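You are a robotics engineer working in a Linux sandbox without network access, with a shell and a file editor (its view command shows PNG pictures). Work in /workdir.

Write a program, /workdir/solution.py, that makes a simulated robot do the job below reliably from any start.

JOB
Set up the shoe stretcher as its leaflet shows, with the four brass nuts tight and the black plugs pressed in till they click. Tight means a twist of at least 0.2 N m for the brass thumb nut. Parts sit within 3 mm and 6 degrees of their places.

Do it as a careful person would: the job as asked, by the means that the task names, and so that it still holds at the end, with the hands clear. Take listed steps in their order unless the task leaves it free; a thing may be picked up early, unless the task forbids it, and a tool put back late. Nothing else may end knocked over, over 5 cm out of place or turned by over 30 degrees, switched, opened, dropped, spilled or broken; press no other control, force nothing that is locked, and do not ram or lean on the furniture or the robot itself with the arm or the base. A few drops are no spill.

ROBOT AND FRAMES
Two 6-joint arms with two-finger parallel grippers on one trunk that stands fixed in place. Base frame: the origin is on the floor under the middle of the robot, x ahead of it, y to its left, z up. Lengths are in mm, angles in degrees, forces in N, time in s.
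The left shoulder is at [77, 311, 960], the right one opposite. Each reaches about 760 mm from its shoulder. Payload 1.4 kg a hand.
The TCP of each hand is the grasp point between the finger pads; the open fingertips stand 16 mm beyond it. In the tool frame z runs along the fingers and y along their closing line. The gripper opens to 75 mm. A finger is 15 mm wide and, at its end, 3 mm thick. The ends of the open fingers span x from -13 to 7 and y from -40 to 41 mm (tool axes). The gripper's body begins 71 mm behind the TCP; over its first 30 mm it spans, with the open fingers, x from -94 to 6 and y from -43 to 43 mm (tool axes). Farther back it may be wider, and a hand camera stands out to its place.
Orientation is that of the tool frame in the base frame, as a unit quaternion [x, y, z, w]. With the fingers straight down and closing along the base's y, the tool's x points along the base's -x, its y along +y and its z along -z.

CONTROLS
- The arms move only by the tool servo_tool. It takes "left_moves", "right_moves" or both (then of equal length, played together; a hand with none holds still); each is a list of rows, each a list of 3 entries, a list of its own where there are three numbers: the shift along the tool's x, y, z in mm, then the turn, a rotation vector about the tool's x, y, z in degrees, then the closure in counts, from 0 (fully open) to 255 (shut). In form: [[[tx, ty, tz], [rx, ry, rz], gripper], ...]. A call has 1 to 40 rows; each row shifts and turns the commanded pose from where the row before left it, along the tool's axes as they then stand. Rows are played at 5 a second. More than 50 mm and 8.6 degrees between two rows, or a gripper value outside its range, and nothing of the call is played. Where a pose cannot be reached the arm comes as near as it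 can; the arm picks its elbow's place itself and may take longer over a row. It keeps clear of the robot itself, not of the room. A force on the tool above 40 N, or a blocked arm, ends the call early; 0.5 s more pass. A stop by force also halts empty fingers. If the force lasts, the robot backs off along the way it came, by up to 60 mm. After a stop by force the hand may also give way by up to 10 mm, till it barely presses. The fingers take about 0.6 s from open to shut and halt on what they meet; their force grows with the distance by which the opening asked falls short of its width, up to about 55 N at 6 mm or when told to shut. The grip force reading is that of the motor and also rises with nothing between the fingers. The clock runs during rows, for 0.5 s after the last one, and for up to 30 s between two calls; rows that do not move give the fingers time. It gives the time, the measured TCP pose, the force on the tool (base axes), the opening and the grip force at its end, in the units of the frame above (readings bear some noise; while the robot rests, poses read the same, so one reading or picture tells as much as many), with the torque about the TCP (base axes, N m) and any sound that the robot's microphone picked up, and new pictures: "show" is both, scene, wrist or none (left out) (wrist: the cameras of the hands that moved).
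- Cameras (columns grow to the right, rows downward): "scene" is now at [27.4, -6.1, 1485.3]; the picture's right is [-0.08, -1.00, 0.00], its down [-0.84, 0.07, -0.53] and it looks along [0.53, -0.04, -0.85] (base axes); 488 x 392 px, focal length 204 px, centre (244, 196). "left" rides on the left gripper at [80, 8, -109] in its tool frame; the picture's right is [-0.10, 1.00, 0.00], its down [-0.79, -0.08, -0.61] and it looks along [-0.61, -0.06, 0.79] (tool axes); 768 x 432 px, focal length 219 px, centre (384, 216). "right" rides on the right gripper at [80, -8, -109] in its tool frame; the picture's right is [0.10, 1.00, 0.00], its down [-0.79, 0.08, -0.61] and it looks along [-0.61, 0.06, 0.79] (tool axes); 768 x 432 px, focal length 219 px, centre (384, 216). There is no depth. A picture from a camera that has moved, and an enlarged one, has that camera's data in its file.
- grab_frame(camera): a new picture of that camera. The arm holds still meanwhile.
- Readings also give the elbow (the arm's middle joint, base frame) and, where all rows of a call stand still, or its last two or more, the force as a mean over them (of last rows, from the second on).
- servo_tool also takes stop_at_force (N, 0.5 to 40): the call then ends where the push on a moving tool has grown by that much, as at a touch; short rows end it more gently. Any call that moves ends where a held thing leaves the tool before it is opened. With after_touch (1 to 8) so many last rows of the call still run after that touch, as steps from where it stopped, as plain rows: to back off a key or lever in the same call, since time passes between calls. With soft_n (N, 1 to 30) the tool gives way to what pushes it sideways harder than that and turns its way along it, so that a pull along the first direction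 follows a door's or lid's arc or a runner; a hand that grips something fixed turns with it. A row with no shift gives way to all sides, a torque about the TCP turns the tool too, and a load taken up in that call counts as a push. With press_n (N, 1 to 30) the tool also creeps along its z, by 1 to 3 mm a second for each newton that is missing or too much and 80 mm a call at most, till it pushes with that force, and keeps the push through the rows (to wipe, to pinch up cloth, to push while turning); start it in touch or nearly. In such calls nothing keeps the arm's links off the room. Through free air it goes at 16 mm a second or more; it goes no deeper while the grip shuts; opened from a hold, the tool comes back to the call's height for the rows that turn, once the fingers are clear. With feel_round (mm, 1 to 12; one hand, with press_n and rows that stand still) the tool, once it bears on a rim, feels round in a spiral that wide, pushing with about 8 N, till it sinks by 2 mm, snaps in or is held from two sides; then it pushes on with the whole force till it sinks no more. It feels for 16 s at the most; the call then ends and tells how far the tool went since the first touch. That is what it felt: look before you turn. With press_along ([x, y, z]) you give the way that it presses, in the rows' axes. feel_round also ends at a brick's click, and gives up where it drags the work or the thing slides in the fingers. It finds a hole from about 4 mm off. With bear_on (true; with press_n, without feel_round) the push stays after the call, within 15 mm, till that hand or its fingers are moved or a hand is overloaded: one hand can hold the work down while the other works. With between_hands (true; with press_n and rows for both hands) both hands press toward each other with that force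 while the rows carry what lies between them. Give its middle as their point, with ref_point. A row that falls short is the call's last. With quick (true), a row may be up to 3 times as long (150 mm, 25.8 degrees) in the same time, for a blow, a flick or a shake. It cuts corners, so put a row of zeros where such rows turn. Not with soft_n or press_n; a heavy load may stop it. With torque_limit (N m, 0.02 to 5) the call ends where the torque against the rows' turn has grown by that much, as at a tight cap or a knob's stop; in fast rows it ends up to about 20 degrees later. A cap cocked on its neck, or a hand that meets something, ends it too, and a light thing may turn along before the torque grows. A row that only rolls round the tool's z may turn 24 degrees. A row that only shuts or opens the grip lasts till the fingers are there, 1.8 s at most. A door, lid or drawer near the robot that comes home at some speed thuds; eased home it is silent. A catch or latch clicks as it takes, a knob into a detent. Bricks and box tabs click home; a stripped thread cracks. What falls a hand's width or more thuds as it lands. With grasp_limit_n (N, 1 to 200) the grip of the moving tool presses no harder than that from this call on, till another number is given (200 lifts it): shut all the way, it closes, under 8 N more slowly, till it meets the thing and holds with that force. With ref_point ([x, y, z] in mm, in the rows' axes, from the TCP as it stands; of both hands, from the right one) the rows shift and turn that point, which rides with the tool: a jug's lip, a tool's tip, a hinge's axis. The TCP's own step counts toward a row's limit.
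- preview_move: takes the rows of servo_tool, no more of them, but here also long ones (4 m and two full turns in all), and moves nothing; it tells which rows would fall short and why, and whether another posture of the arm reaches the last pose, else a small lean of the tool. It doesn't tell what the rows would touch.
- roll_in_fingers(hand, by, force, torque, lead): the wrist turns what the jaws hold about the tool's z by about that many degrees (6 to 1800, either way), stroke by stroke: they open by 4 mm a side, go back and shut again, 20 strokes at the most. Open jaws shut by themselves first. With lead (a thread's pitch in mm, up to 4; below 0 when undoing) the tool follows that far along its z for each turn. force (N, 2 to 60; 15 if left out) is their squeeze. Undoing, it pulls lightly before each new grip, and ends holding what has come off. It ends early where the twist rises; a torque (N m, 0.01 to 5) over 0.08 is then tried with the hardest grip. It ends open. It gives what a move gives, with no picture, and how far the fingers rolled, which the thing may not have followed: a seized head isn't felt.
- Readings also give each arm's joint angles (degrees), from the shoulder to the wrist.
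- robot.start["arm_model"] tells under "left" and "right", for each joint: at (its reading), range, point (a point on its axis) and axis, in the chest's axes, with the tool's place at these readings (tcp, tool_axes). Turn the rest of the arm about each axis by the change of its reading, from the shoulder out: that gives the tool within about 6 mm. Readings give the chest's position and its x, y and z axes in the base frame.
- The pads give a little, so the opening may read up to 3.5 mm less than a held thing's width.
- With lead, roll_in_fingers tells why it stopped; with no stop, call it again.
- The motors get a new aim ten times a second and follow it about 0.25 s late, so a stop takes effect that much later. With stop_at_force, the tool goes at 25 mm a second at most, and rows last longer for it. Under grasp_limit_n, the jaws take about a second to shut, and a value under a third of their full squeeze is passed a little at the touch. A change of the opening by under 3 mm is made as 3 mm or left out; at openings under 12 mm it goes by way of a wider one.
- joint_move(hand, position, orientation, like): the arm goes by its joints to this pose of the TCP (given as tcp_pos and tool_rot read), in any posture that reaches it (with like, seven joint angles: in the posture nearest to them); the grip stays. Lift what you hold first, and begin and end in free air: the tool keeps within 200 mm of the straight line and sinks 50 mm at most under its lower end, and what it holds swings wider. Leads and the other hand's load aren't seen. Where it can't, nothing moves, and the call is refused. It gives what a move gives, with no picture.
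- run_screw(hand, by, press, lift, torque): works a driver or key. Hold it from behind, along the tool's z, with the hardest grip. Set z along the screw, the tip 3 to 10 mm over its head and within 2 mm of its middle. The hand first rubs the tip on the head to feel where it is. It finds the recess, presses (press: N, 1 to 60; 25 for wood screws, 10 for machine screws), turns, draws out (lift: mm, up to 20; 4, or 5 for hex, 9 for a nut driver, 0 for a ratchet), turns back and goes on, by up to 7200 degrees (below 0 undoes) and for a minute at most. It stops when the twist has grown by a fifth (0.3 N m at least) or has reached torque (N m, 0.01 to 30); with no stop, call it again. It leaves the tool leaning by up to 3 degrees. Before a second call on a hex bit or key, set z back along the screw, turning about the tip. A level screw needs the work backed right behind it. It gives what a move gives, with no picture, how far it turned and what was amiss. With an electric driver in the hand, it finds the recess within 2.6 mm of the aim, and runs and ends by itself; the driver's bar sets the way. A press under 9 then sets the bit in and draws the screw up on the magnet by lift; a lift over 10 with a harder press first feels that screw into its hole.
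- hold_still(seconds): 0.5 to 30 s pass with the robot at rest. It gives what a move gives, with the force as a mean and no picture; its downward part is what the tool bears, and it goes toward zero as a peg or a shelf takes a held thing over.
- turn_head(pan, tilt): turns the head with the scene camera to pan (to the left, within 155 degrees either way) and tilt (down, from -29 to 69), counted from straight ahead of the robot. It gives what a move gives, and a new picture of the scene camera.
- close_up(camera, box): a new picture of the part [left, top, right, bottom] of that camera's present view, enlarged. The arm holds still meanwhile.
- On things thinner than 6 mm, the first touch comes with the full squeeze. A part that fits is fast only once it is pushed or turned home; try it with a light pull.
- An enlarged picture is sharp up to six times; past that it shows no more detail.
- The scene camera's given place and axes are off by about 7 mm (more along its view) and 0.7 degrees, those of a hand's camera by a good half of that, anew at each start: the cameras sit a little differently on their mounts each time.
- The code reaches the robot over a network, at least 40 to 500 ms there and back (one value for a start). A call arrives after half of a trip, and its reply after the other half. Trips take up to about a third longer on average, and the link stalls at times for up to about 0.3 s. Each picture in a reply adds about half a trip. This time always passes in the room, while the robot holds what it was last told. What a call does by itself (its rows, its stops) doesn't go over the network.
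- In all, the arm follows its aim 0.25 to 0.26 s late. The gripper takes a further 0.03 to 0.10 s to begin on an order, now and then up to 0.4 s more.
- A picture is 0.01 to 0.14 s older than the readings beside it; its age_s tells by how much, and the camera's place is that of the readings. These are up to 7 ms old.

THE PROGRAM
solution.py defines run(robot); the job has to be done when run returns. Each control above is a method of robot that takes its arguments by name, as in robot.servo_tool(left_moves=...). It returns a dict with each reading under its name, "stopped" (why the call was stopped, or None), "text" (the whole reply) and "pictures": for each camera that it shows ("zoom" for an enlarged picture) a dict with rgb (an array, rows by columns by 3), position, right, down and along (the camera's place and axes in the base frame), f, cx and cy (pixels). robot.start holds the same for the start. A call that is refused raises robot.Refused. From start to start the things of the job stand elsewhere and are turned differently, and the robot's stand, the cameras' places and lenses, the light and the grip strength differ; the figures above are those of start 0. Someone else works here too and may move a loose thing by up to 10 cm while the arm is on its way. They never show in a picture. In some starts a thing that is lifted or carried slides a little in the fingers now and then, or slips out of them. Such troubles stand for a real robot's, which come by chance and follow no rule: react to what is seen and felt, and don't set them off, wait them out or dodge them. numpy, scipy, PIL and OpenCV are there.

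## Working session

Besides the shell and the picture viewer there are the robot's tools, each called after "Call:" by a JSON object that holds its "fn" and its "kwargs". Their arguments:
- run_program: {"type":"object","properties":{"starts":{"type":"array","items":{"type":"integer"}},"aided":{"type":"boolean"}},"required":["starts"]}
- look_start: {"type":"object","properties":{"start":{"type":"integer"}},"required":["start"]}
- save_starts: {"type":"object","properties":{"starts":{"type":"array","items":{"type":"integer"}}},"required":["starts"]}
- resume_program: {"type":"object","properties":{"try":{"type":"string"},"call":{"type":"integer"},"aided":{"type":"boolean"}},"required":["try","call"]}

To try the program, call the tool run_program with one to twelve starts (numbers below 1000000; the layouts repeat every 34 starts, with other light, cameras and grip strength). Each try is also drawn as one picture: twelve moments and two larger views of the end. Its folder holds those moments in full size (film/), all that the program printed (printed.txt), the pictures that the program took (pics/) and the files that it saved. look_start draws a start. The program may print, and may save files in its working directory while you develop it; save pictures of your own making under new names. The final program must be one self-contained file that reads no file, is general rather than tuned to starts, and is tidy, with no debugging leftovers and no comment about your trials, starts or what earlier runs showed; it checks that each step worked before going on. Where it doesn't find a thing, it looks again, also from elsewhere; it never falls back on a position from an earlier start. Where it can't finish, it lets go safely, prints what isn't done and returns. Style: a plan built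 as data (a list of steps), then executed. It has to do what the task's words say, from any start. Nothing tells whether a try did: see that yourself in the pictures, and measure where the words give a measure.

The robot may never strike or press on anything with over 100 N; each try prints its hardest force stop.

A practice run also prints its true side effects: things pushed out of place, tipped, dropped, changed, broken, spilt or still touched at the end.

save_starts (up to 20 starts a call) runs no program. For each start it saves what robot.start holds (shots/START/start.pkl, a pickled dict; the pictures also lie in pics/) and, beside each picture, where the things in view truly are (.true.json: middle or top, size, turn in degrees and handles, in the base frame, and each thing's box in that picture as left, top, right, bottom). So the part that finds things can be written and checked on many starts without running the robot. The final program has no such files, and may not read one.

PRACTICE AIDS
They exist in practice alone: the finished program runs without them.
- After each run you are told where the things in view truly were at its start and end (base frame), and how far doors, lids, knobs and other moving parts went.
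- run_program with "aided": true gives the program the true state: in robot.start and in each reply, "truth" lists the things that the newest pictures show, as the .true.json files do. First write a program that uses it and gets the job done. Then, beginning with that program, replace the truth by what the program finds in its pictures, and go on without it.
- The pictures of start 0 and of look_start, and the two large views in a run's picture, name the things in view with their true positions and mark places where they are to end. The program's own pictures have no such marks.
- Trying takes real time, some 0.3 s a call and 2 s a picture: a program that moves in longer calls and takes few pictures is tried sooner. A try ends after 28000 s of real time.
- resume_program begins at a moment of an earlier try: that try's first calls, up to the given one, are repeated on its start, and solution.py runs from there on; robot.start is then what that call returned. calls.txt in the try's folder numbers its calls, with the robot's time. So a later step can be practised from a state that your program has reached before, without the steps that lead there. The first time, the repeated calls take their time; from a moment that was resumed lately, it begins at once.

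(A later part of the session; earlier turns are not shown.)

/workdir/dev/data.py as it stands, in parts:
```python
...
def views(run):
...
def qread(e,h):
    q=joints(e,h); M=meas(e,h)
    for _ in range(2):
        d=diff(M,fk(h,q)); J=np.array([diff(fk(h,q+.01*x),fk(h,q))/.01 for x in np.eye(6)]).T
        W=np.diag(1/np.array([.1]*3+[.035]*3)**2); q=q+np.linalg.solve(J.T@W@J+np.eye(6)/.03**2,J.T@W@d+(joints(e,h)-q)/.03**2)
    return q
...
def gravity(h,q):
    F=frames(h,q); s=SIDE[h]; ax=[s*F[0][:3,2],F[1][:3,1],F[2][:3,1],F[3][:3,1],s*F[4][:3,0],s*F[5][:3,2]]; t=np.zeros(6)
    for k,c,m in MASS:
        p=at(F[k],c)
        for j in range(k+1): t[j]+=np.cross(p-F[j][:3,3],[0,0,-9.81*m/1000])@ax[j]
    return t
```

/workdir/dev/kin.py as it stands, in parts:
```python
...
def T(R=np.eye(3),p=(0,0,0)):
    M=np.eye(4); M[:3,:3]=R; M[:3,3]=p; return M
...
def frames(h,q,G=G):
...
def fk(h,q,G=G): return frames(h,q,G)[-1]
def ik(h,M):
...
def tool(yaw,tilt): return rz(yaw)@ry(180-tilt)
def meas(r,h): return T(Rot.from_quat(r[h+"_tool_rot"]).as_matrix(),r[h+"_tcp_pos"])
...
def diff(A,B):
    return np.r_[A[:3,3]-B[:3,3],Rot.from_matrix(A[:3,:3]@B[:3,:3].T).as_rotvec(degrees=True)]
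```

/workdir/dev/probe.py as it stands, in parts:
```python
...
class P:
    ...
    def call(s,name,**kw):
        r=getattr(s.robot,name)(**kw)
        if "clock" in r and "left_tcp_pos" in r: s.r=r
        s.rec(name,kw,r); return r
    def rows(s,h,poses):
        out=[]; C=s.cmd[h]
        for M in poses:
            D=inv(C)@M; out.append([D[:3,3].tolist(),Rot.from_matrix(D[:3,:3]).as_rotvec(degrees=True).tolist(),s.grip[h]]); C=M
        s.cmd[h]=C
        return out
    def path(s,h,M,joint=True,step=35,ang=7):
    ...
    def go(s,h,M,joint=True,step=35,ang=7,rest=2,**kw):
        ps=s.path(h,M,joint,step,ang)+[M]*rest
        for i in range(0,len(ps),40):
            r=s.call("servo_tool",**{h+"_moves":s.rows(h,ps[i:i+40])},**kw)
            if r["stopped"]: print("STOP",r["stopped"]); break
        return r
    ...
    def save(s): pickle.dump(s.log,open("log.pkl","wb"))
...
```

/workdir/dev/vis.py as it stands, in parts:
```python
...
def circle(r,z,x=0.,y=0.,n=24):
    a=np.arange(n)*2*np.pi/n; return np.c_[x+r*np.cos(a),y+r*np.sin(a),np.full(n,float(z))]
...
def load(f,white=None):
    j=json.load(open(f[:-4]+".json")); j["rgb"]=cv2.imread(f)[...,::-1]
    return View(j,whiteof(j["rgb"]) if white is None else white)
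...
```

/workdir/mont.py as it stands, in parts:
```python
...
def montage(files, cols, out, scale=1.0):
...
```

View /workdir/v/a.png

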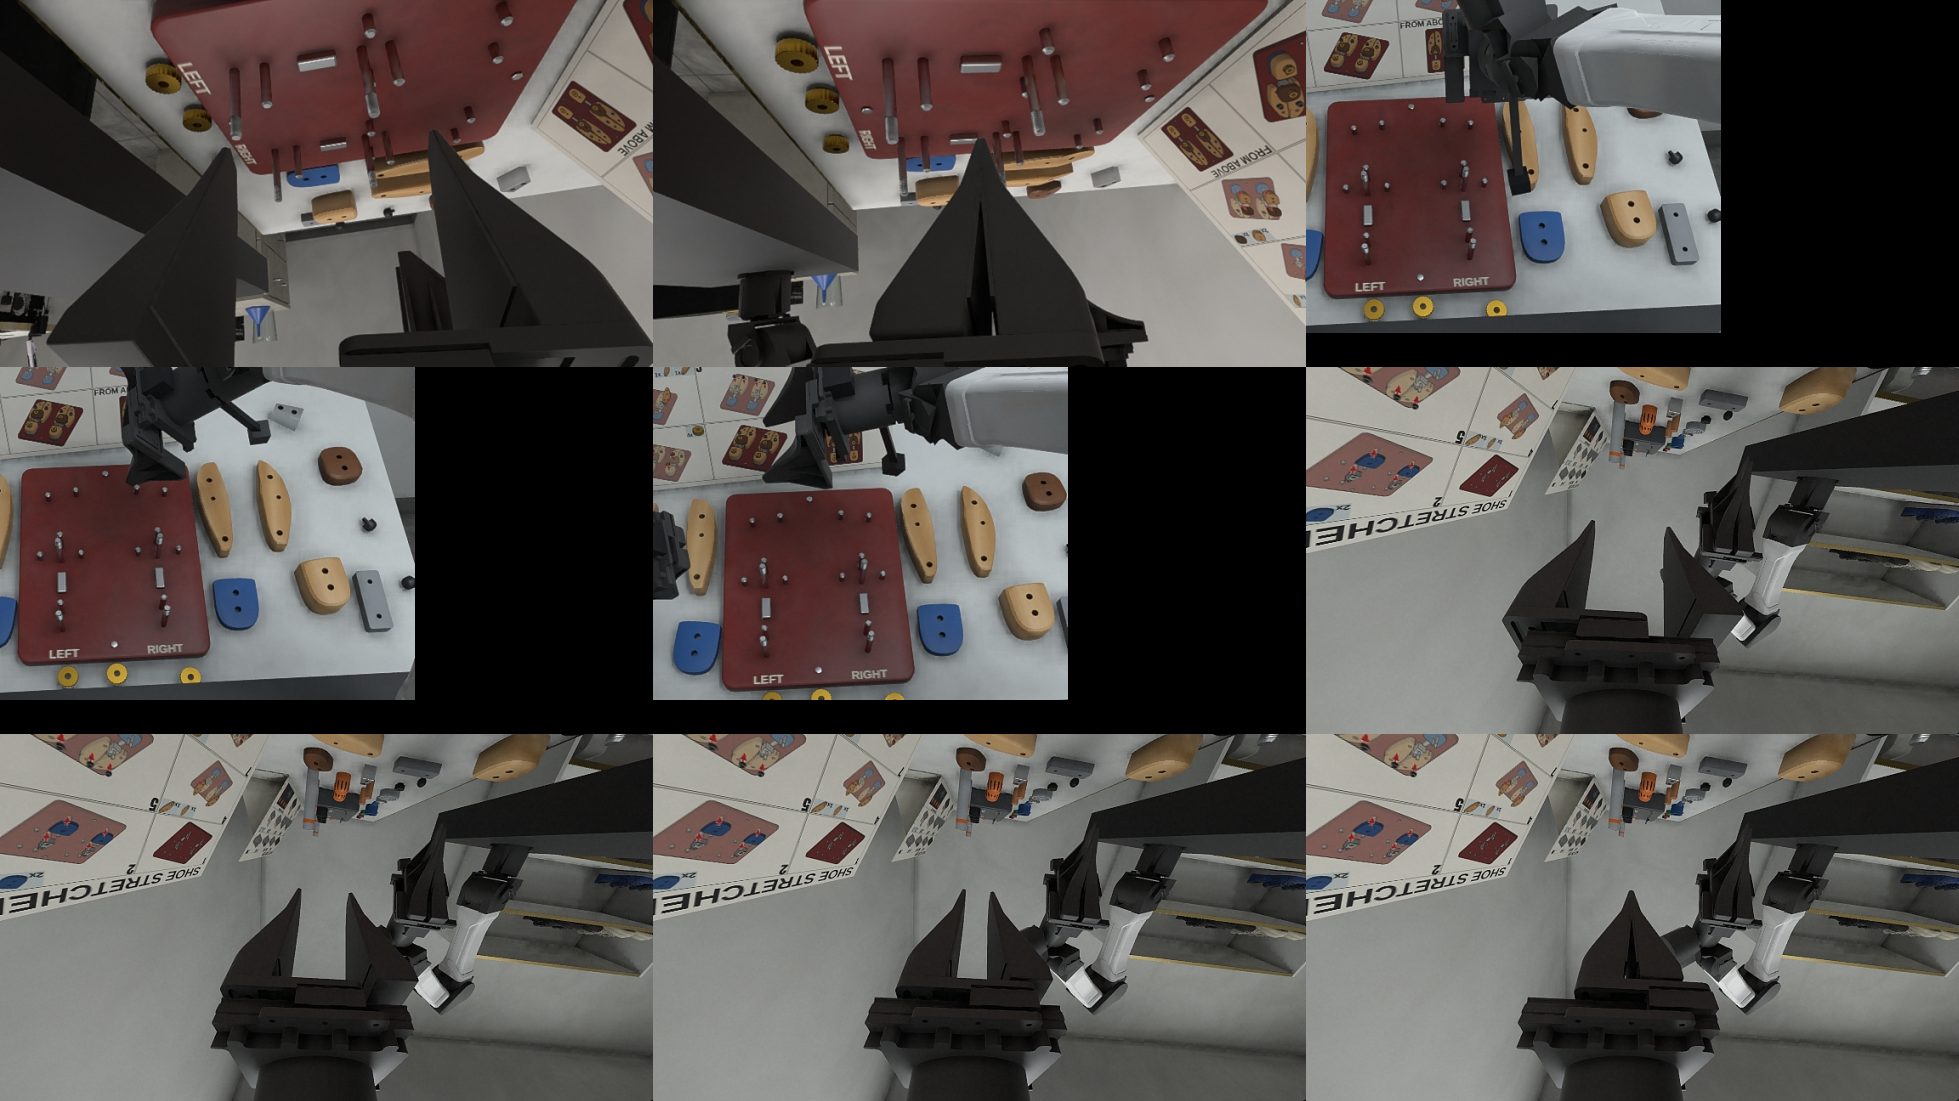

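```bash
cd /workdir
cat > solution.py <<'EOF'
import sys; sys.path.insert(0,"/workdir/dev")
from probe import *
from data import qread, gravity
def run(robot):
    p=P(robot); rng=np.random.default_rng(1); out=[]
    try:
        h="right"
        p.go("left",T(tool(0,0),[260,350,980]))
        p.go(h,T(tool(10,20),[420,-150,930]))
        M0=T(tool(10,30),[540,-100,880])
        p.go(h,M0,rest=4)
        db=np.array([.55,.55+.13*abs(gravity(h,ik(h,M0))[1]),1.1,1.35,1.0,.85]); print(db)
        for name,ph,a0,a1,n,rep in (("f+-+",[1,1,-1,1,1,1],2.0,.8,16,1),("f+-+lo",[1,1,-1,1,1,1],1.5,.8,16,1),("f+-+long",[1,1,-1,1,1,1],1.7,.8,32,1),("f+--",[1,1,-1,-1,1,1],1.7,.8,16,1),("s+-+",[1,1,-1,1,1,1],1.4,.6,16,2),("f++-",[1,1,1,-1,1,1],1.3,.7,16,1)):
            E=[];Q=[]
            for k in range(8):
                M=T(Rot.from_rotvec(rng.normal(0,.7,3),degrees=True).as_matrix()@M0[:3,:3],M0[:3,3]+rng.normal(0,3,3)); q=ik(h,M)
                ps=[]
                for i,a in enumerate(np.linspace(a0,a1,n)):
                    ps+=[fk(h,q+(-1)**i*a*db*np.array(ph)*(.5 if i==0 else 1))]*rep
                try: r=p.call("servo_tool",right_moves=p.rows(h,ps+[M]),quick=True)
                except robot.Refused as e: print(name,e); return
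                if r["stopped"]: print(r["stopped"])
                E.append(diff(meas(r,h),M)); Q.append(qread(r,h)-q)
            print(name,"tip mean",np.mean(E,0),"sd",np.std(E,0)); print("    q mean",np.mean(Q,0),"sd",np.std(Q,0))
    finally: p.save()
EOF
```

```text
(no output)
```

Call:
{"fn": "run_program", "kwargs": {"starts": [7]}}

```text
start 7: the program ran to its end; ended at 251 s after 51 calls; force stops 0; side effects: none; picture: runs/010_start7/film.png
truly, at the start (base frame, mm): left outer toe half middle [448.0, 246.0, 753.0], turned -103.0 degrees; left inner toe half middle [442.0, 140.0, 753.0], turned -94.0 degrees; spreader wedge middle [373.0, 400.0, 753.0], turned -6.0 degrees; instep block middle [484.0, 376.0, 750.0], turned -162.0 degrees; heel riser middle [286.0, 141.0, 746.0], turned -97.0 degrees; heel block middle [194.0, 226.0, 757.0], turned 2.0 degrees; right outer toe half middle [446.0, -263.0, 753.0], turned -99.0 degrees; right inner toe half middle [444.0, -177.0, 753.0], turned -82.0 degrees; spreader wedge middle [606.0, -311.0, 753.0], turned -27.0 degrees; instep block middle [512.0, -376.0, 750.0], turned -83.0 degrees; heel riser middle [295.0, -188.0, 746.0], turned -91.0 degrees; heel block middle [311.0, -308.0, 757.0], turned -84.0 degrees; pressure plug middle [608.0, 346.0, 749.0], turned 42.0 degrees; pressure plug middle [245.0, 397.0, 749.0], turned -87.0 degrees; brass thumb nut middle [196.0, -115.0, 747.0], turned 177.0 degrees; brass thumb nut middle [189.0, 151.0, 747.0], turned 21.0 degrees
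truly, at the end (base frame, mm): left outer toe half middle [448.0, 246.0, 753.0], turned -103.0 degrees; left inner toe half middle [442.0, 140.0, 753.0], turned -94.0 degrees; spreader wedge middle [373.0, 400.0, 753.0], turned -6.0 degrees; instep block middle [484.0, 376.0, 750.0], turned -162.0 degrees; heel riser middle [286.0, 141.0, 746.0], turned -97.0 degrees; heel block middle [194.0, 226.0, 757.0], turned 2.0 degrees; right outer toe half middle [446.0, -263.0, 753.0], turned -99.0 degrees; right inner toe half middle [444.0, -177.0, 753.0], turned -82.0 degrees; spreader wedge middle [606.0, -311.0, 753.0], turned -27.0 degrees; instep block middle [512.0, -376.0, 750.0], turned -83.0 degrees; heel riser middle [295.0, -188.0, 746.0], turned -91.0 degrees; heel block middle [311.0, -308.0, 757.0], turned -84.0 degrees; pressure plug middle [245.0, 397.0, 749.0], turned -87.0 degrees; brass thumb nut middle [196.0, -115.0, 747.0], turned 177.0 degrees; brass thumb nut middle [189.0, 151.0, 747.0], turned 21.0 degrees; pressure plug middle [314.0, -431.0, 749.0], turned -157.0 degrees
[0.55 2.03 1.1  1.35 1.   0.85]
f+-+ tip mean [-1.43 -0.73 -3.21 -0.1   0.42  0.08] sd [2.06 1.77 4.22 0.42 0.56 0.2 ]
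    q mean [-0.05  0.16  0.34 -0.08 -0.14 -0.08] sd [0.11 0.42 0.61 0.32 0.21 0.24]
f+-+lo tip mean [-1.34 -1.19 -1.84 -0.28  0.2   0.1 ] sd [1.89 1.38 5.26 0.51 0.67 0.25]
    q mean [-0.02 -0.04  0.41 -0.09  0.08 -0.21] sd [0.15 0.57 0.43 0.53 0.31 0.36]
f+-+long tip mean [-1.53 -0.37 -1.2  -0.15  0.32  0.18] sd [1.12 1.62 2.74 0.36 0.34 0.24]
    q mean [ 0.01 -0.02  0.21  0.11 -0.09 -0.16] sd [0.1  0.28 0.17 0.2  0.26 0.17]
f+-- tip mean [-1.49 -1.3  -2.71 -0.28  0.34  0.07] sd [1.43 0.72 6.4  0.33 0.65 0.33]
    q mean [-0.03  0.08  0.37 -0.03  0.06 -0.15] sd [0.14 0.72 0.44 0.38 0.36 0.25]
s+-+ tip mean [-1.47 -0.88 -2.13 -0.27  0.31  0.  ] sd [0.95 0.51 1.89 0.09 0.21 0.13]
    q mean [ 0.01  0.06  0.27  0.05  0.1  -0.04] sd [0.08 0.17 0.32 0.2  0.1  0.13]
f++- tip mean [-1.99 -2.66 -4.49 -0.34  0.63  0.02] sd [2.53 2.52 5.56 0.6  0.84 0.32]
    q mean [-0.18  0.22  0.45  0.05 -0.05 -0.19] sd [0.22 0.62 0.49 0.46 0.34 0.35]
```

```bash
cd /workdir; cat > solution.py <<'EOF'
import sys; sys.path.insert(0,"/workdir/dev")
from probe import *
from data import qread, gravity
def run(robot):
    p=P(robot); rng=np.random.default_rng(1); out=[]
    try:
        h="right"
        p.go("left",T(tool(0,0),[260,350,980]))
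        p.go(h,T(tool(10,20),[420,-150,930]))
        M0=T(tool(10,30),[540,-100,880]); q0=ik(h,M0)
        p.go(h,M0,rest=4)
        db=np.array([.55,.55+.13*abs(gravity(h,ik(h,M0))[1]),1.1,1.35,1.0,.85])
        for k in range(160):
            q=qread(p.r,h); s=np.where(rng.normal(0,1,6)+(q0-q)>0,1,-1); A=s*(db+rng.uniform(-.2,1.3,6))
            ps=[fk(h,q)]
            for m in ([1,1,0,0,0,0],[0,0,1,0,1,0],[0,0,0,1,0,1]): ps+=[fk(h,q+A*m),fk(h,q),fk(h,q)]
            r=p.call("servo_tool",right_moves=p.rows(h,ps[:-1]))
            out.append(np.r_[A,qread(r,h)-q])
        np.save("pulse.npy",out)
    finally: p.save()
EOF
cat > dev/plot.py <<'EOF'
import numpy as np,cv2
def scatter(x,y,title="",c=None,size=(420,320),lim=None):
    W,H=size; im=np.full((H,W,3),255,np.uint8); x0,x1,y0,y1=lim or (min(x),max(x),min(y),max(y))
    f=lambda a,b:(int(30+(a-x0)/(x1-x0+1e-9)*(W-40)),int(H-20-(b-y0)/(y1-y0+1e-9)*(H-40)))
    def ticks(a,b):
        s=10**np.floor(np.log10((b-a)/3+1e-9)); s*=1 if (b-a)/s<9 else 2 if (b-a)/s<18 else 5; return np.arange(np.ceil(a/s),b/s+1e-9)*s
    for t in ticks(x0,x1): cv2.line(im,f(t,y0),f(t,y1),(220,)*3); cv2.putText(im,"%g"%round(t,3),(f(t,y0)[0]-8,H-5),0,.35,(0,0,0))
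    for t in ticks(y0,y1): cv2.line(im,f(x0,t),f(x1,t),(220,)*3); cv2.putText(im,"%g"%round(t,3),(0,f(x0,t)[1]+3),0,.35,(0,0,0))
    for i,(a,b) in enumerate(zip(x,y)): cv2.circle(im,f(a,b),2,[(200,0,0),(0,0,220),(0,150,0),(0,0,0),(200,0,200)][0 if c is None else int(c[i])],-1)
    cv2.putText(im,title,(35,14),0,.45,(0,0,0)); return im
EOF
```

```text
(no output)
```

Call:
{"fn": "run_program", "kwargs": {"starts": [7]}}

```text
start 7: the program ran to its end; ended at 394 s after 163 calls; force stops 0; side effects: none; picture: runs/011_start7/film.png
truly, at the start (base frame, mm): left outer toe half middle [448.0, 246.0, 753.0], turned -103.0 degrees; left inner toe half middle [442.0, 140.0, 753.0], turned -94.0 degrees; spreader wedge middle [373.0, 400.0, 753.0], turned -6.0 degrees; instep block middle [484.0, 376.0, 750.0], turned -162.0 degrees; heel riser middle [286.0, 141.0, 746.0], turned -97.0 degrees; heel block middle [194.0, 226.0, 757.0], turned 2.0 degrees; right outer toe half middle [446.0, -263.0, 753.0], turned -99.0 degrees; right inner toe half middle [444.0, -177.0, 753.0], turned -82.0 degrees; spreader wedge middle [606.0, -311.0, 753.0], turned -27.0 degrees; instep block middle [512.0, -376.0, 750.0], turned -83.0 degrees; heel riser middle [295.0, -188.0, 746.0], turned -91.0 degrees; heel block middle [311.0, -308.0, 757.0], turned -84.0 degrees; pressure plug middle [608.0, 346.0, 749.0], turned 42.0 degrees; pressure plug middle [245.0, 397.0, 749.0], turned -87.0 degrees; brass thumb nut middle [196.0, -115.0, 747.0], turned 177.0 degrees; brass thumb nut middle [189.0, 151.0, 747.0], turned 21.0 degrees
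truly, at the end (base frame, mm): left outer toe half middle [448.0, 246.0, 753.0], turned -103.0 degrees; left inner toe half middle [442.0, 140.0, 753.0], turned -94.0 degrees; spreader wedge middle [373.0, 400.0, 753.0], turned -6.0 degrees; instep block middle [484.0, 376.0, 750.0], turned -162.0 degrees; heel riser middle [286.0, 141.0, 746.0], turned -97.0 degrees; heel block middle [194.0, 226.0, 757.0], turned 2.0 degrees; right outer toe half middle [446.0, -263.0, 753.0], turned -99.0 degrees; right inner toe half middle [444.0, -177.0, 753.0], turned -82.0 degrees; spreader wedge middle [606.0, -311.0, 753.0], turned -27.0 degrees; instep block middle [512.0, -376.0, 750.0], turned -83.0 degrees; heel riser middle [295.0, -188.0, 746.0], turned -91.0 degrees; heel block middle [311.0, -308.0, 757.0], turned -84.0 degrees; pressure plug middle [245.0, 397.0, 749.0], turned -87.0 degrees; brass thumb nut middle [196.0, -115.0, 747.0], turned 177.0 degrees; brass thumb nut middle [189.0, 151.0, 747.0], turned 21.0 degrees; pressure plug middle [314.0, -431.0, 749.0], turned -157.0 degrees
```

```bash
cd /workdir; python3 - <<'EOF'
import sys; sys.path.insert(0,"dev")
from plot import *; from mont import montage
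d=np.load("runs/011_start7/pulse.npy")
montage([scatter(d[1:,j],d[1:,6+j],"J%d (red: reversal)"%(j+1),c=d[1:,j]*d[:-1,j]<0) for j in range(6)],3,"v/a.png")
EOF
```

```text
(no output)
```

View /workdir/v/a.png

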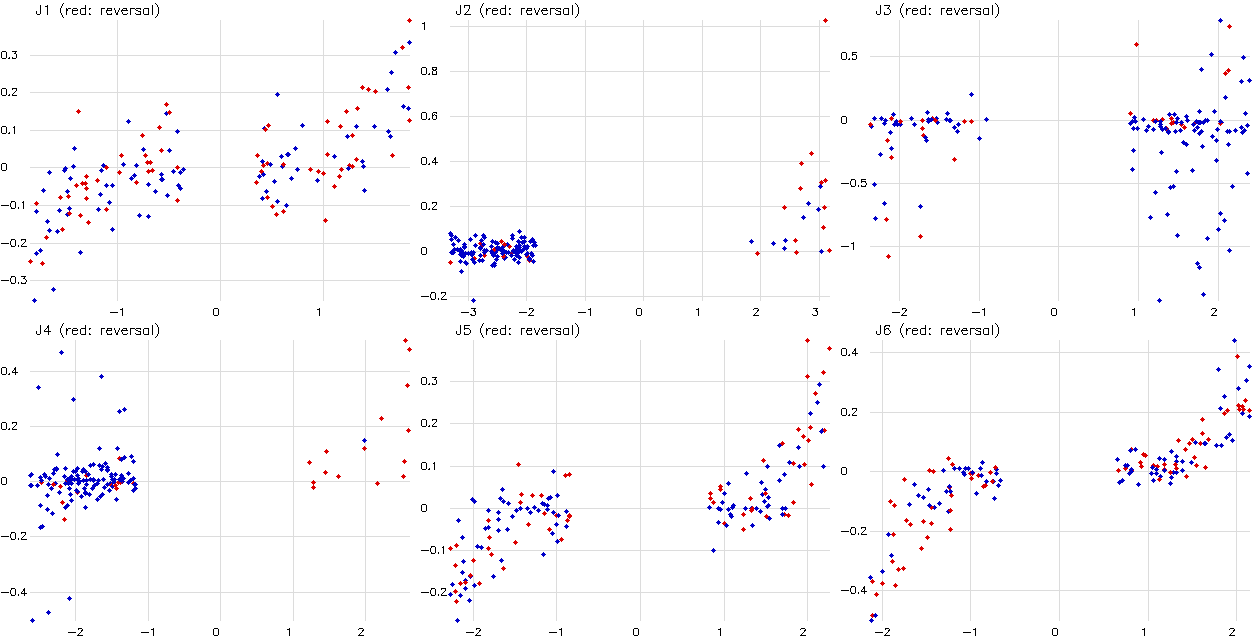

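```bash
cd /workdir; python3 - <<'EOF'
import sys; sys.path.insert(0,"dev")
from data import *
np.set_printoptions(precision=2,suppress=True,linewidth=200)
log,_=views("011_start7")
for e in log[3::20]: print(qread(e,"right"),e["right_force"],e["right_ft_torque"])
EOF
cat > solution.py <<'EOF'
import sys; sys.path.insert(0,"/workdir/dev")
from probe import *
from data import qread, gravity
def run(robot):
    p=P(robot); rng=np.random.default_rng(1); out=[]
    try:
        h="right"
        p.go("left",T(tool(0,0),[260,350,980]))
        p.go(h,T(tool(10,20),[420,-150,930]))
        for M0 in (T(tool(10,30),[540,-100,870]),T(tool(0,15),[430,-100,870])):
          p.go(h,M0,rest=4); print(ik(h,M0))
          db=np.array([.55,.55+.13*abs(gravity(h,ik(h,M0))[1]),1.1,1.35,1.0,.85])
          for name,s,b,n in (("n1",[1,1,1,-1,1,1],1.3,1),("n2",[1,1,1,-1,1,1],1.3,2),("n4",[1,1,1,-1,1,1],1.3,4),("n2+-",[1,1,-1,-1,1,1],1.3,2),("n3big",[1,1,1,-1,1,1],2.2,3)):
            E=[];Q=[]; s=np.array(s)
            for k in range(8):
                M=T(Rot.from_rotvec(rng.normal(0,.4,3),degrees=True).as_matrix()@M0[:3,:3],M0[:3,3]+rng.normal(0,2,3)); q=ik(h,M)
                a=q-s*(b*np.array([.6,1,1,1,1,1])+db*1.1); e=q+s*db*.8; c=ik(h,p.cmd[h])
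                ps=[fk(h,x) for x in [(c+a)/2,a,a,a]+[a+(e-a)*(i+1)/n for i in range(n)]+[e,e]]
                try: r=p.call("servo_tool",right_moves=p.rows(h,ps),quick=True)
                except robot.Refused as e: print(name,e); return
                if r["stopped"]: print(r["stopped"])
                E.append(diff(meas(r,h),M)); Q.append(qread(r,h)-q)
            print(name,"tip sd",np.std(E,0),"q mean",np.mean(Q,0),"sd",np.std(Q,0))
    finally: p.save()
EOF
```

```text
[23.81 39.25 75.78 37.29 96.07 12.99] [-8.1, -3.9, -2.0] [0.04, 0.12, -0.05]
[23.58 41.33 74.93 36.21 96.49 12.19] [0.9, 0.5, 0.3] [-0.02, -0.02, 0.01]
[24.2  42.16 73.99 36.51 97.57 11.7 ] [-0.7, -0.9, -1.0] [0.02, 0.03, 0.01]
[24.56 42.3  74.92 36.43 96.83 11.5 ] [3.4, 1.5, 1.5] [0.0, 0.0, -0.01]
[24.35 42.41 73.03 36.7  96.58 12.41] [-2.7, -2.3, -1.2] [0.03, -0.01, 0.01]
[23.82 42.78 72.58 37.1  97.32 11.71] [-3.1, -1.5, -0.8] [0.01, -0.07, -0.02]
[24.   42.81 71.11 37.23 97.62 11.53] [-4.1, -2.0, -1.0] [0.02, -0.03, 0.05]
[23.14 43.37 66.11 37.84 97.12 10.56] [-2.4, -1.1, 0.3] [0.0, -0.01, 0.06]
[23.48 43.81 54.07 40.16 96.47 11.3 ] [-6.0, -2.4, -1.8] [0.0, -0.01, -0.01]
```

Call:
{"fn": "run_program", "kwargs": {"starts": [7]}}

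```text
start 7: the program ran to its end; ended at 193 s after 84 calls; force stops 0; side effects: none; picture: runs/012_start7/film.png
truly, at the start (base frame, mm): left outer toe half middle [448.0, 246.0, 753.0], turned -103.0 degrees; left inner toe half middle [442.0, 140.0, 753.0], turned -94.0 degrees; spreader wedge middle [373.0, 400.0, 753.0], turned -6.0 degrees; instep block middle [484.0, 376.0, 750.0], turned -162.0 degrees; heel riser middle [286.0, 141.0, 746.0], turned -97.0 degrees; heel block middle [194.0, 226.0, 757.0], turned 2.0 degrees; right outer toe half middle [446.0, -263.0, 753.0], turned -99.0 degrees; right inner toe half middle [444.0, -177.0, 753.0], turned -82.0 degrees; spreader wedge middle [606.0, -311.0, 753.0], turned -27.0 degrees; instep block middle [512.0, -376.0, 750.0], turned -83.0 degrees; heel riser middle [295.0, -188.0, 746.0], turned -91.0 degrees; heel block middle [311.0, -308.0, 757.0], turned -84.0 degrees; pressure plug middle [608.0, 346.0, 749.0], turned 42.0 degrees; pressure plug middle [245.0, 397.0, 749.0], turned -87.0 degrees; brass thumb nut middle [196.0, -115.0, 747.0], turned 177.0 degrees; brass thumb nut middle [189.0, 151.0, 747.0], turned 21.0 degrees
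truly, at the end (base frame, mm): left outer toe half middle [448.0, 246.0, 753.0], turned -103.0 degrees; left inner toe half middle [442.0, 140.0, 753.0], turned -94.0 degrees; spreader wedge middle [373.0, 400.0, 753.0], turned -6.0 degrees; instep block middle [484.0, 376.0, 750.0], turned -162.0 degrees; heel riser middle [286.0, 141.0, 746.0], turned -97.0 degrees; heel block middle [194.0, 226.0, 757.0], turned 2.0 degrees; right outer toe half middle [446.0, -263.0, 753.0], turned -99.0 degrees; right inner toe half middle [444.0, -177.0, 753.0], turned -82.0 degrees; spreader wedge middle [606.0, -311.0, 753.0], turned -27.0 degrees; instep block middle [512.0, -376.0, 750.0], turned -83.0 degrees; heel riser middle [295.0, -188.0, 746.0], turned -91.0 degrees; heel block middle [311.0, -308.0, 757.0], turned -84.0 degrees; pressure plug middle [608.0, 346.0, 749.0], turned 42.0 degrees; pressure plug middle [245.0, 397.0, 749.0], turned -87.0 degrees; brass thumb nut middle [196.0, -115.0, 747.0], turned 177.0 degrees; brass thumb nut middle [189.0, 151.0, 747.0], turned 21.0 degrees
[23.81 41.33 75.63 33.76 96.85 12.01]
n1 tip sd [1.11 2.32 2.88 0.09 0.14 0.09] q mean [ 0.11  0.62 -0.14  0.2  -0.09 -0.09] sd [0.24 0.38 0.48 0.39 0.12 0.19]
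n2 tip sd [1.   1.42 1.58 0.07 0.16 0.12] q mean [ 0.13  0.24  0.21  0.19 -0.14 -0.17] sd [0.17 0.27 0.27 0.2  0.11 0.12]
n4 tip sd [1.23 0.97 0.73 0.12 0.14 0.13] q mean [-0.13  0.25 -0.14  0.32 -0.25 -0.21] sd [0.14 0.25 0.46 0.28 0.14 0.13]
n2+- tip sd [1.06 0.95 1.36 0.15 0.2  0.11] q mean [-0.17  0.37 -0.18  0.73 -0.28 -0.27] sd [0.11 0.21 0.52 0.42 0.17 0.12]
n3big tip sd [2.03 1.53 1.69 0.13 0.15 0.21] q mean [ 0.03  0.34  0.23  0.19 -0.23 -0.23] sd [0.24 0.38 0.69 0.38 0.17 0.31]
[28.43 32.18 87.53 47.03 97.08 27.61]
n1 tip sd [0.93 1.4  1.92 0.16 0.13 0.08] q mean [-0.3   0.28  0.14  0.12 -0.14 -0.47] sd [0.19 0.18 0.53 0.45 0.14 0.19]
n2 tip sd [1.39 1.88 0.91 0.09 0.21 0.1 ] q mean [-0.11  0.22  0.19  0.08 -0.18 -0.26] sd [0.33 0.14 0.4  0.38 0.2  0.32]
n4 tip sd [1.28 0.91 0.86 0.09 0.09 0.13] q mean [-0.1   0.14  0.17  0.13 -0.14 -0.19] sd [0.16 0.16 0.34 0.19 0.1  0.2 ]
n2+- tip sd [1.14 0.78 1.54 0.12 0.12 0.14] q mean [-0.18  0.33  0.16  0.18 -0.28 -0.35] sd [0.15 0.28 0.35 0.33 0.11 0.14]
n3big tip sd [1.12 0.94 0.93 0.11 0.13 0.1 ] q mean [-0.06  0.43 -0.07  0.31 -0.15 -0.37] sd [0.09 0.22 0.46 0.22 0.09 0.1 ]
```

```bash
cd /workdir; cat >> dev/data.py <<'EOF'
def jacobian(h,q):
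    F=frames(h,q); s=SIDE[h]; ax=[s*F[0][:3,2],F[1][:3,1],F[2][:3,1],F[3][:3,1],s*F[4][:3,0],s*F[5][:3,2]]
    return np.array([np.r_[np.cross(a,F[6][:3,3]-f[:3,3]),a] for a,f in zip(ax,F)]).T
def torque(e,h):
    J=jacobian(h,qread(e,h)); return J[:3].T@np.array(e.get(h+"_mean force",e[h+"_force"]))/1000+J[3:].T@e[h+"_ft_torque"]
EOF
python3 - <<'EOF'
import sys; sys.path.insert(0,"dev")
from data import *; from plot import *; from mont import montage
h="right"; ims=[]
for run,a,b in (("009_start7",3,69),("012_start7",4,84)):
    log,_=views(run)
    L=np.array([ik(h,e["cmd"][h])-qread(e,h) for e in log[a:b]]); Tq=np.array([torque(e,h) for e in log[a:b]])
    ims+=[scatter(L[:,j],Tq[:,j],"J%d torque vs lag"%(j+1),size=(300,260)) for j in range(6)]
montage(ims,6,"v/a.png")
EOF
```

```text
(no output)
```

View /workdir/v/a.png

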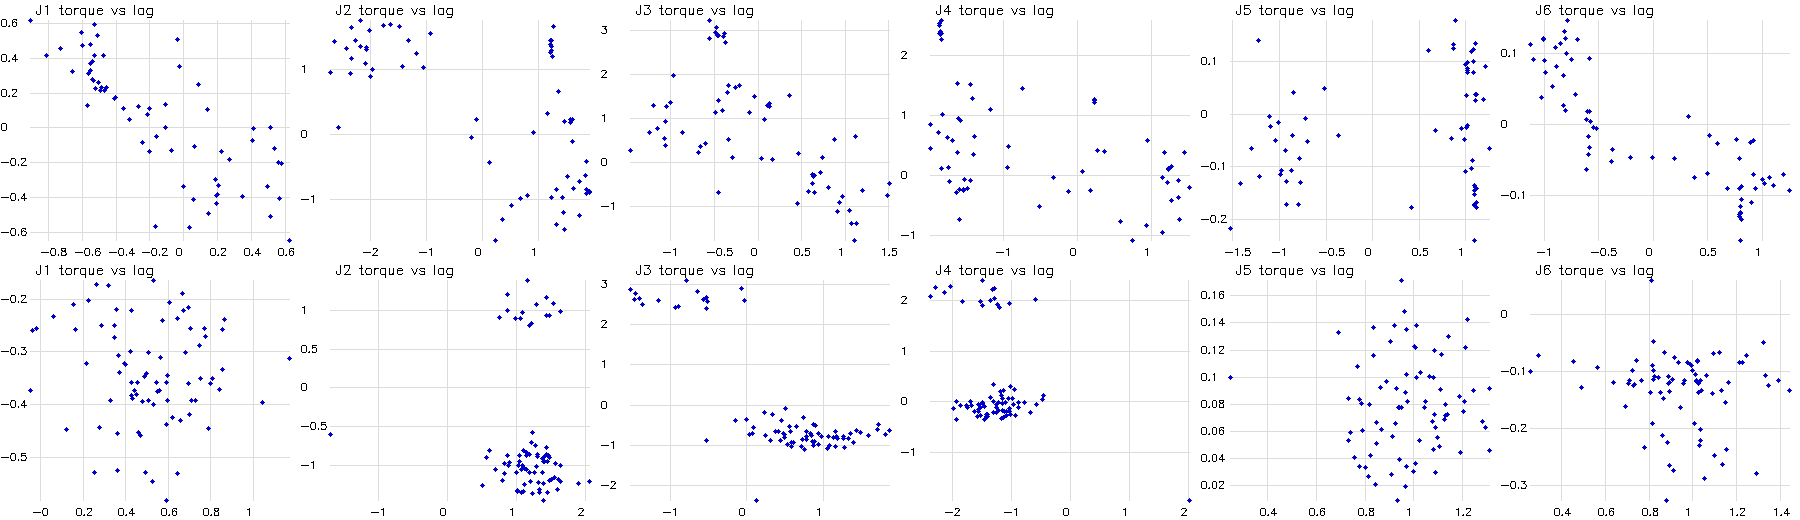

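```bash
cd /workdir; cat > solution.py <<'EOF'
import sys; sys.path.insert(0,"/workdir/dev")
from probe import *
from data import qread, gravity
def run(robot):
    p=P(robot); out=[]
    try:
        h="right"
        p.go("left",T(tool(0,0),[260,350,980]))
        p.go(h,T(tool(10,20),[420,-150,930]))
        M0=T(tool(10,30),[540,-100,870])
        p.go(h,M0,rest=4)
        db=np.array([.55,.55+.13*abs(gravity(h,ik(h,M0))[1]),1.1,1.35,1.0,.85])
        s=np.array([1,1,1,-1,1,1]); b=1.5; n=3
        for k in range(90):
            d=np.zeros(3) if k<20 else np.array([.25,0,0])*(k-20) if k<55 else np.array([0,.25,0])*(k-55)
            M=T(M0[:3,:3],M0[:3,3]+d); q=ik(h,M)
            a=q-s*(b*np.array([.6,1,1,1,1,1])+db*1.1); e=q+s*db*.8; c=ik(h,p.cmd[h])
            ps=[fk(h,x) for x in [(c+a)/2,a,a,a]+[a+(e-a)*(i+1)/n for i in range(n)]+[e,e]]
            r=p.call("servo_tool",right_moves=p.rows(h,ps),quick=True)
            out.append(np.r_[diff(meas(r,h),M),qread(r,h)-q,r["right_mean force"]])
        np.save("o.npy",out)
        print(robot.preview_move(right_moves=[[[0,0,0],[0,0,0],0]])["text"])
        print(robot.preview_move(right_moves=[[[0,0,300],[0,0,0],0]])["text"])
    finally: p.save()
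EOF
```

```text
(no output)
```

Call:
{"fn": "run_program", "kwargs": {"starts": [7]}}

```text
start 7: the program ran to its end; ended at 225 s after 95 calls; force stops 0; side effects: none; picture: runs/013_start7/film.png
truly, at the start (base frame, mm): left outer toe half middle [448.0, 246.0, 753.0], turned -103.0 degrees; left inner toe half middle [442.0, 140.0, 753.0], turned -94.0 degrees; spreader wedge middle [373.0, 400.0, 753.0], turned -6.0 degrees; instep block middle [484.0, 376.0, 750.0], turned -162.0 degrees; heel riser middle [286.0, 141.0, 746.0], turned -97.0 degrees; heel block middle [194.0, 226.0, 757.0], turned 2.0 degrees; right outer toe half middle [446.0, -263.0, 753.0], turned -99.0 degrees; right inner toe half middle [444.0, -177.0, 753.0], turned -82.0 degrees; spreader wedge middle [606.0, -311.0, 753.0], turned -27.0 degrees; instep block middle [512.0, -376.0, 750.0], turned -83.0 degrees; heel riser middle [295.0, -188.0, 746.0], turned -91.0 degrees; heel block middle [311.0, -308.0, 757.0], turned -84.0 degrees; pressure plug middle [608.0, 346.0, 749.0], turned 42.0 degrees; pressure plug middle [245.0, 397.0, 749.0], turned -87.0 degrees; brass thumb nut middle [196.0, -115.0, 747.0], turned 177.0 degrees; brass thumb nut middle [189.0, 151.0, 747.0], turned 21.0 degrees
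truly, at the end (base frame, mm): left outer toe half middle [448.0, 246.0, 753.0], turned -103.0 degrees; left inner toe half middle [442.0, 140.0, 753.0], turned -94.0 degrees; spreader wedge middle [373.0, 400.0, 753.0], turned -6.0 degrees; instep block middle [484.0, 376.0, 750.0], turned -162.0 degrees; heel riser middle [286.0, 141.0, 746.0], turned -97.0 degrees; heel block middle [194.0, 226.0, 757.0], turned 2.0 degrees; right outer toe half middle [446.0, -263.0, 753.0], turned -99.0 degrees; right inner toe half middle [444.0, -177.0, 753.0], turned -82.0 degrees; spreader wedge middle [606.0, -311.0, 753.0], turned -27.0 degrees; instep block middle [512.0, -376.0, 750.0], turned -83.0 degrees; heel riser middle [295.0, -188.0, 746.0], turned -91.0 degrees; heel block middle [311.0, -308.0, 757.0], turned -84.0 degrees; pressure plug middle [245.0, 397.0, 749.0], turned -87.0 degrees; brass thumb nut middle [196.0, -115.0, 747.0], turned 177.0 degrees; brass thumb nut middle [189.0, 151.0, 747.0], turned 21.0 degrees; pressure plug middle [314.0, -431.0, 749.0], turned -157.0 degrees
every row is in reach
right hand would fall short: row 1 (row 1: the arm is stretched; short by 101.0 mm and 0.0 degrees; no clear posture reaches the last pose from here)
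```

```bash
cd /workdir; python3 - <<'EOF'
import sys; sys.path.insert(0,"dev")
from plot import *; from mont import montage
d=np.load("runs/013_start7/o.npy")
montage([scatter(np.arange(len(d)),d[:,j],n,size=(300,220)) for j,n in enumerate("x y z rx ry rz J1 J2 J3 J4 J5 J6 fx fy fz".split())],6,"v/a.png")
EOF
```

```text
(no output)
```

View /workdir/v/a.png

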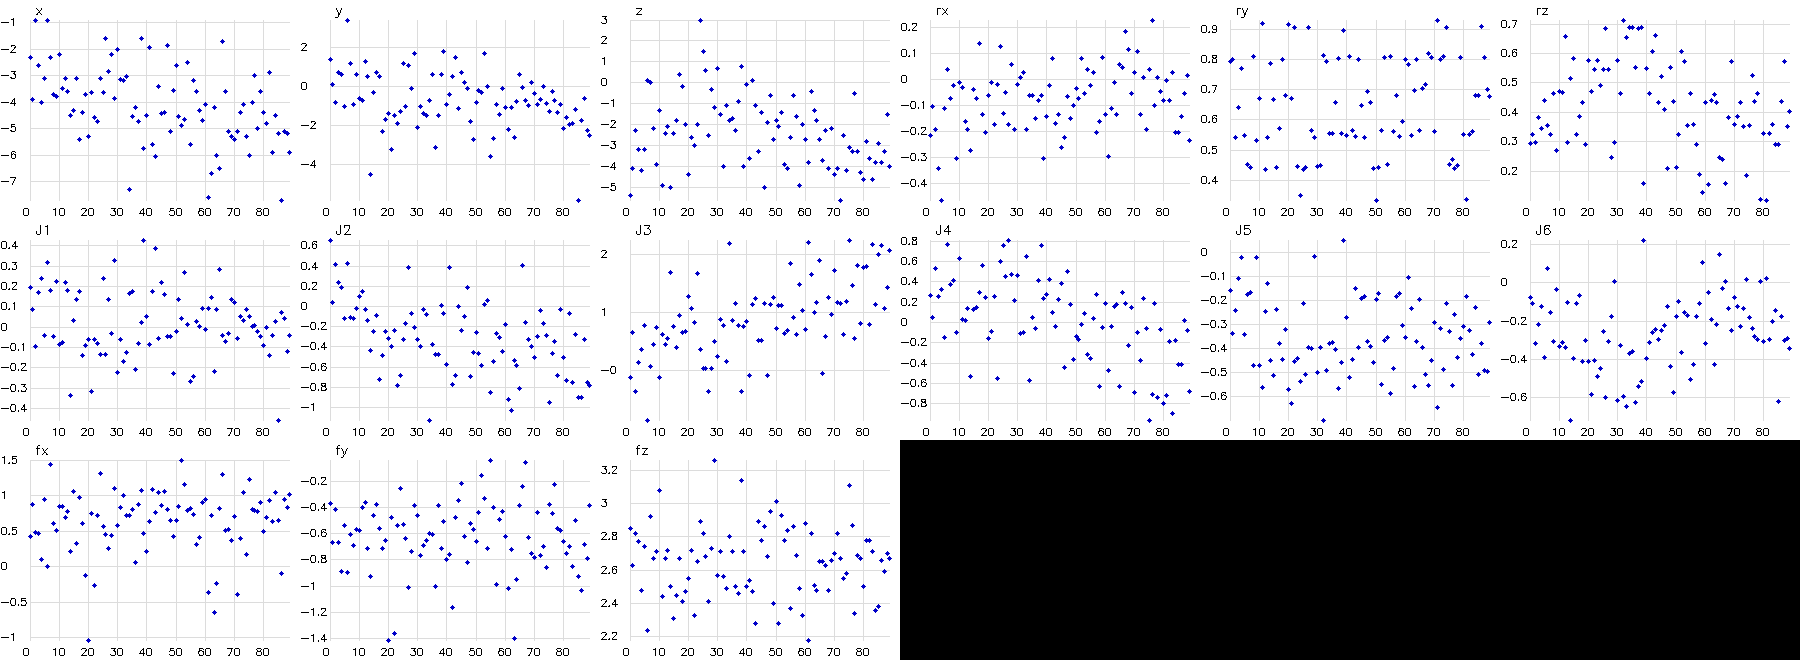

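```bash
cd /workdir
cat > solution.py <<'EOF'
import sys; sys.path.insert(0,"/workdir/dev")
from probe import *
from data import qread, gravity
def run(robot):
    p=P(robot); out=[]
    try:
        h="right"
        p.go("left",T(tool(0,0),[260,350,980]))
        p.go(h,T(tool(10,20),[420,-150,930]))
        M0=T(tool(10,30),[540,-100,870])
        p.go(h,M0,rest=4)
        M0=meas(p.r,h); p.go(h,M0,rest=4); M0=meas(p.r,h); p.go(h,M0,rest=4)
        def sh(d): return T(M0[:3,:3],M0[:3,3]+d)
        def trial(name,ps,n=10):
            F=[];X=[]
            for k in range(n):
                r=p.call("servo_tool",right_moves=p.rows(h,ps+[ps[-1]]*6)); F.append(r["right_mean force"]); X.append(diff(meas(r,h),M0)[:3])
            print(name,"F",np.mean(F,0),"sd",np.std(F,0),"pos",np.mean(X,0),np.std(X,0),"Fx",np.array(F)[:,0].round(1))
        trial("zero",[M0])
        for d in (.05,.3,1,3): trial("z%g"%d,[sh([0,0,d]),M0])
        trial("long .3",[sh([0,0,.3]),M0]*8)
        trial("x+1",[sh([1,0,0])],3); trial("x-1",[sh([-1,0,0])],3); trial("y+2",[sh([0,2,0])],3); trial("y-2",[sh([0,-2,0])],3); trial("z+2",[sh([0,0,2])],3); trial("z-2",[sh([0,0,-2])],3)
        q=ik(h,M0)
        trial("J2 1",[fk(h,q-[0,1,0,0,0,0]),M0])
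        trial("J2 2",[fk(h,q-[0,2,0,0,0,0]),M0])
        trial("J2 2 slow",[fk(h,q-[0,x,0,0,0,0]) for x in (.4,.8,1.2,1.6,1.2,.8,.4,.2,0.1,0.05,0)])
        trial("zero",[M0])
    finally: p.save()
EOF
```

```text
(no output)
```

Call:
{"fn": "run_program", "kwargs": {"starts": [7]}}

```text
start 7: the program ran to its end; ended at 309 s after 123 calls; force stops 0; side effects: none; picture: runs/014_start7/film.png
truly, at the start (base frame, mm): left outer toe half middle [448.0, 246.0, 753.0], turned -103.0 degrees; left inner toe half middle [442.0, 140.0, 753.0], turned -94.0 degrees; spreader wedge middle [373.0, 400.0, 753.0], turned -6.0 degrees; instep block middle [484.0, 376.0, 750.0], turned -162.0 degrees; heel riser middle [286.0, 141.0, 746.0], turned -97.0 degrees; heel block middle [194.0, 226.0, 757.0], turned 2.0 degrees; right outer toe half middle [446.0, -263.0, 753.0], turned -99.0 degrees; right inner toe half middle [444.0, -177.0, 753.0], turned -82.0 degrees; spreader wedge middle [606.0, -311.0, 753.0], turned -27.0 degrees; instep block middle [512.0, -376.0, 750.0], turned -83.0 degrees; heel riser middle [295.0, -188.0, 746.0], turned -91.0 degrees; heel block middle [311.0, -308.0, 757.0], turned -84.0 degrees; pressure plug middle [608.0, 346.0, 749.0], turned 42.0 degrees; pressure plug middle [245.0, 397.0, 749.0], turned -87.0 degrees; brass thumb nut middle [196.0, -115.0, 747.0], turned 177.0 degrees; brass thumb nut middle [189.0, 151.0, 747.0], turned 21.0 degrees
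truly, at the end (base frame, mm): left outer toe half middle [448.0, 246.0, 753.0], turned -103.0 degrees; left inner toe half middle [442.0, 140.0, 753.0], turned -94.0 degrees; spreader wedge middle [373.0, 400.0, 753.0], turned -6.0 degrees; instep block middle [484.0, 376.0, 750.0], turned -162.0 degrees; heel riser middle [286.0, 141.0, 746.0], turned -97.0 degrees; heel block middle [194.0, 226.0, 757.0], turned 2.0 degrees; right outer toe half middle [446.0, -263.0, 753.0], turned -99.0 degrees; right inner toe half middle [444.0, -177.0, 753.0], turned -82.0 degrees; spreader wedge middle [606.0, -311.0, 753.0], turned -27.0 degrees; instep block middle [512.0, -376.0, 750.0], turned -83.0 degrees; heel riser middle [295.0, -188.0, 746.0], turned -91.0 degrees; heel block middle [311.0, -308.0, 757.0], turned -84.0 degrees; pressure plug middle [245.0, 397.0, 749.0], turned -87.0 degrees; brass thumb nut middle [196.0, -115.0, 747.0], turned 177.0 degrees; brass thumb nut middle [189.0, 151.0, 747.0], turned 21.0 degrees; pressure plug middle [314.0, -431.0, 749.0], turned -157.0 degrees
zero F [-0.2  -0.17 -0.05] sd [0.18 0.13 0.11] pos [0.  0.1 0.1] [0. 0. 0.] Fx [-0.6 -0.1 -0.2 -0.3 -0.1 -0.1 -0.1 -0.1 -0.  -0.4]
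z0.05 F [-0.13 -0.07 -0.1 ] sd [0.11 0.1  0.09] pos [0.  0.2 0.1] [0. 0. 0.] Fx [-0.1 -0.2  0.1 -0.2 -0.3 -0.1 -0.2 -0.2 -0.2  0. ]
z0.3 F [-0.31 -0.14 -0.08] sd [0.65 0.33 0.29] pos [0.04 0.25 0.12] [0.07 0.22 0.06] Fx [-0.3  0.9 -0.5 -1.5 -1.2 -0.3 -0.4  0.2 -0.  -0. ]
z1 F [-0.07 -0.08 -0.02] sd [0.98 0.45 0.32] pos [-0.04  0.38  0.08] [0.1  0.3  0.06] Fx [-0.  -0.6  2.2 -0.8 -0.6 -0.6 -1.1 -0.7  1.2  0.4]
z3 F [-0.3  -0.16  0.03] sd [0.3  0.2  0.18] pos [0.05 0.33 0.13] [0.09 0.21 0.05] Fx [-0.5 -0.4 -0.5  0.3 -0.9 -0.1 -0.5 -0.  -0.1 -0.4]
long .3 F [-0.75 -0.37 -0.17] sd [0.83 0.36 0.16] pos [0.15 0.55 0.55] [0.14 0.35 0.07] Fx [-1.2 -0.5  0.5 -0.1 -2.4 -0.6 -0.4 -2.  -0.4 -0.4]
x+1 F [-1.94 -0.93 -0.47] sd [0.24 0.04 0.04] pos [0.47 0.3  0.63] [0.05 0.   0.05] Fx [-1.6 -2.1 -2.1]
x-1 F [1.46 0.73 0.42] sd [0.05 0.01 0.06] pos [0.43 0.13 0.73] [0.05 0.05 0.05] Fx [1.4 1.4 1.5]
y+2 F [-2.  -1.  -0.5] sd [0.1  0.09 0.11] pos [0.2  1.27 0.57] [0.08 0.05 0.05] Fx [-2.1 -2.  -1.9]
y-2 F [1.59 1.04 0.37] sd [0.09 0.08 0.06] pos [ 0.83 -0.7   0.73] [0.05 0.08 0.05] Fx [1.5 1.6 1.7]
z+2 F [ 0.41  0.38 -0.23] sd [0.17 0.05 0.06] pos [ 0.5  -0.1   0.77] [0.   0.   0.05] Fx [0.2 0.4 0.6]
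z-2 F [1.83 0.8  0.73] sd [0.09 0.05 0.18] pos [0.1 0.2 0.4] [0.08 0.   0.08] Fx [1.8 2.  1.7]
J2 1 F [0.51 0.22 0.01] sd [1.43 0.76 0.3 ] pos [-0.05  0.1   0.33] [0.11 0.28 0.06] Fx [ 3.3 -0.9 -1.1  0.   2.7  1.6  0.1 -0.4 -0.4  0.1]
J2 2 F [1.11 0.47 0.14] sd [1.5  0.71 0.38] pos [-0.24  0.    0.43] [0.19 0.51 0.08] Fx [ 4.  -0.4  0.2  0.2 -0.7  2.   3.1  0.7  2.  -0. ]
J2 2 slow F [0.72 0.25 0.3 ] sd [0.65 0.33 0.14] pos [-0.1   0.04  0.63] [0.13 0.25 0.14] Fx [ 0.2  2.   0.8  0.9  0.2  0.4  0.7  1.8  0.5 -0.2]
zero F [-0.2  -0.13  0.15] sd [0.08 0.13 0.13] pos [-0.3   0.54  0.7 ] [0.   0.05 0.06] Fx [-0.3 -0.1 -0.3 -0.2 -0.3 -0.2 -0.2 -0.1 -0.2 -0.1]
```

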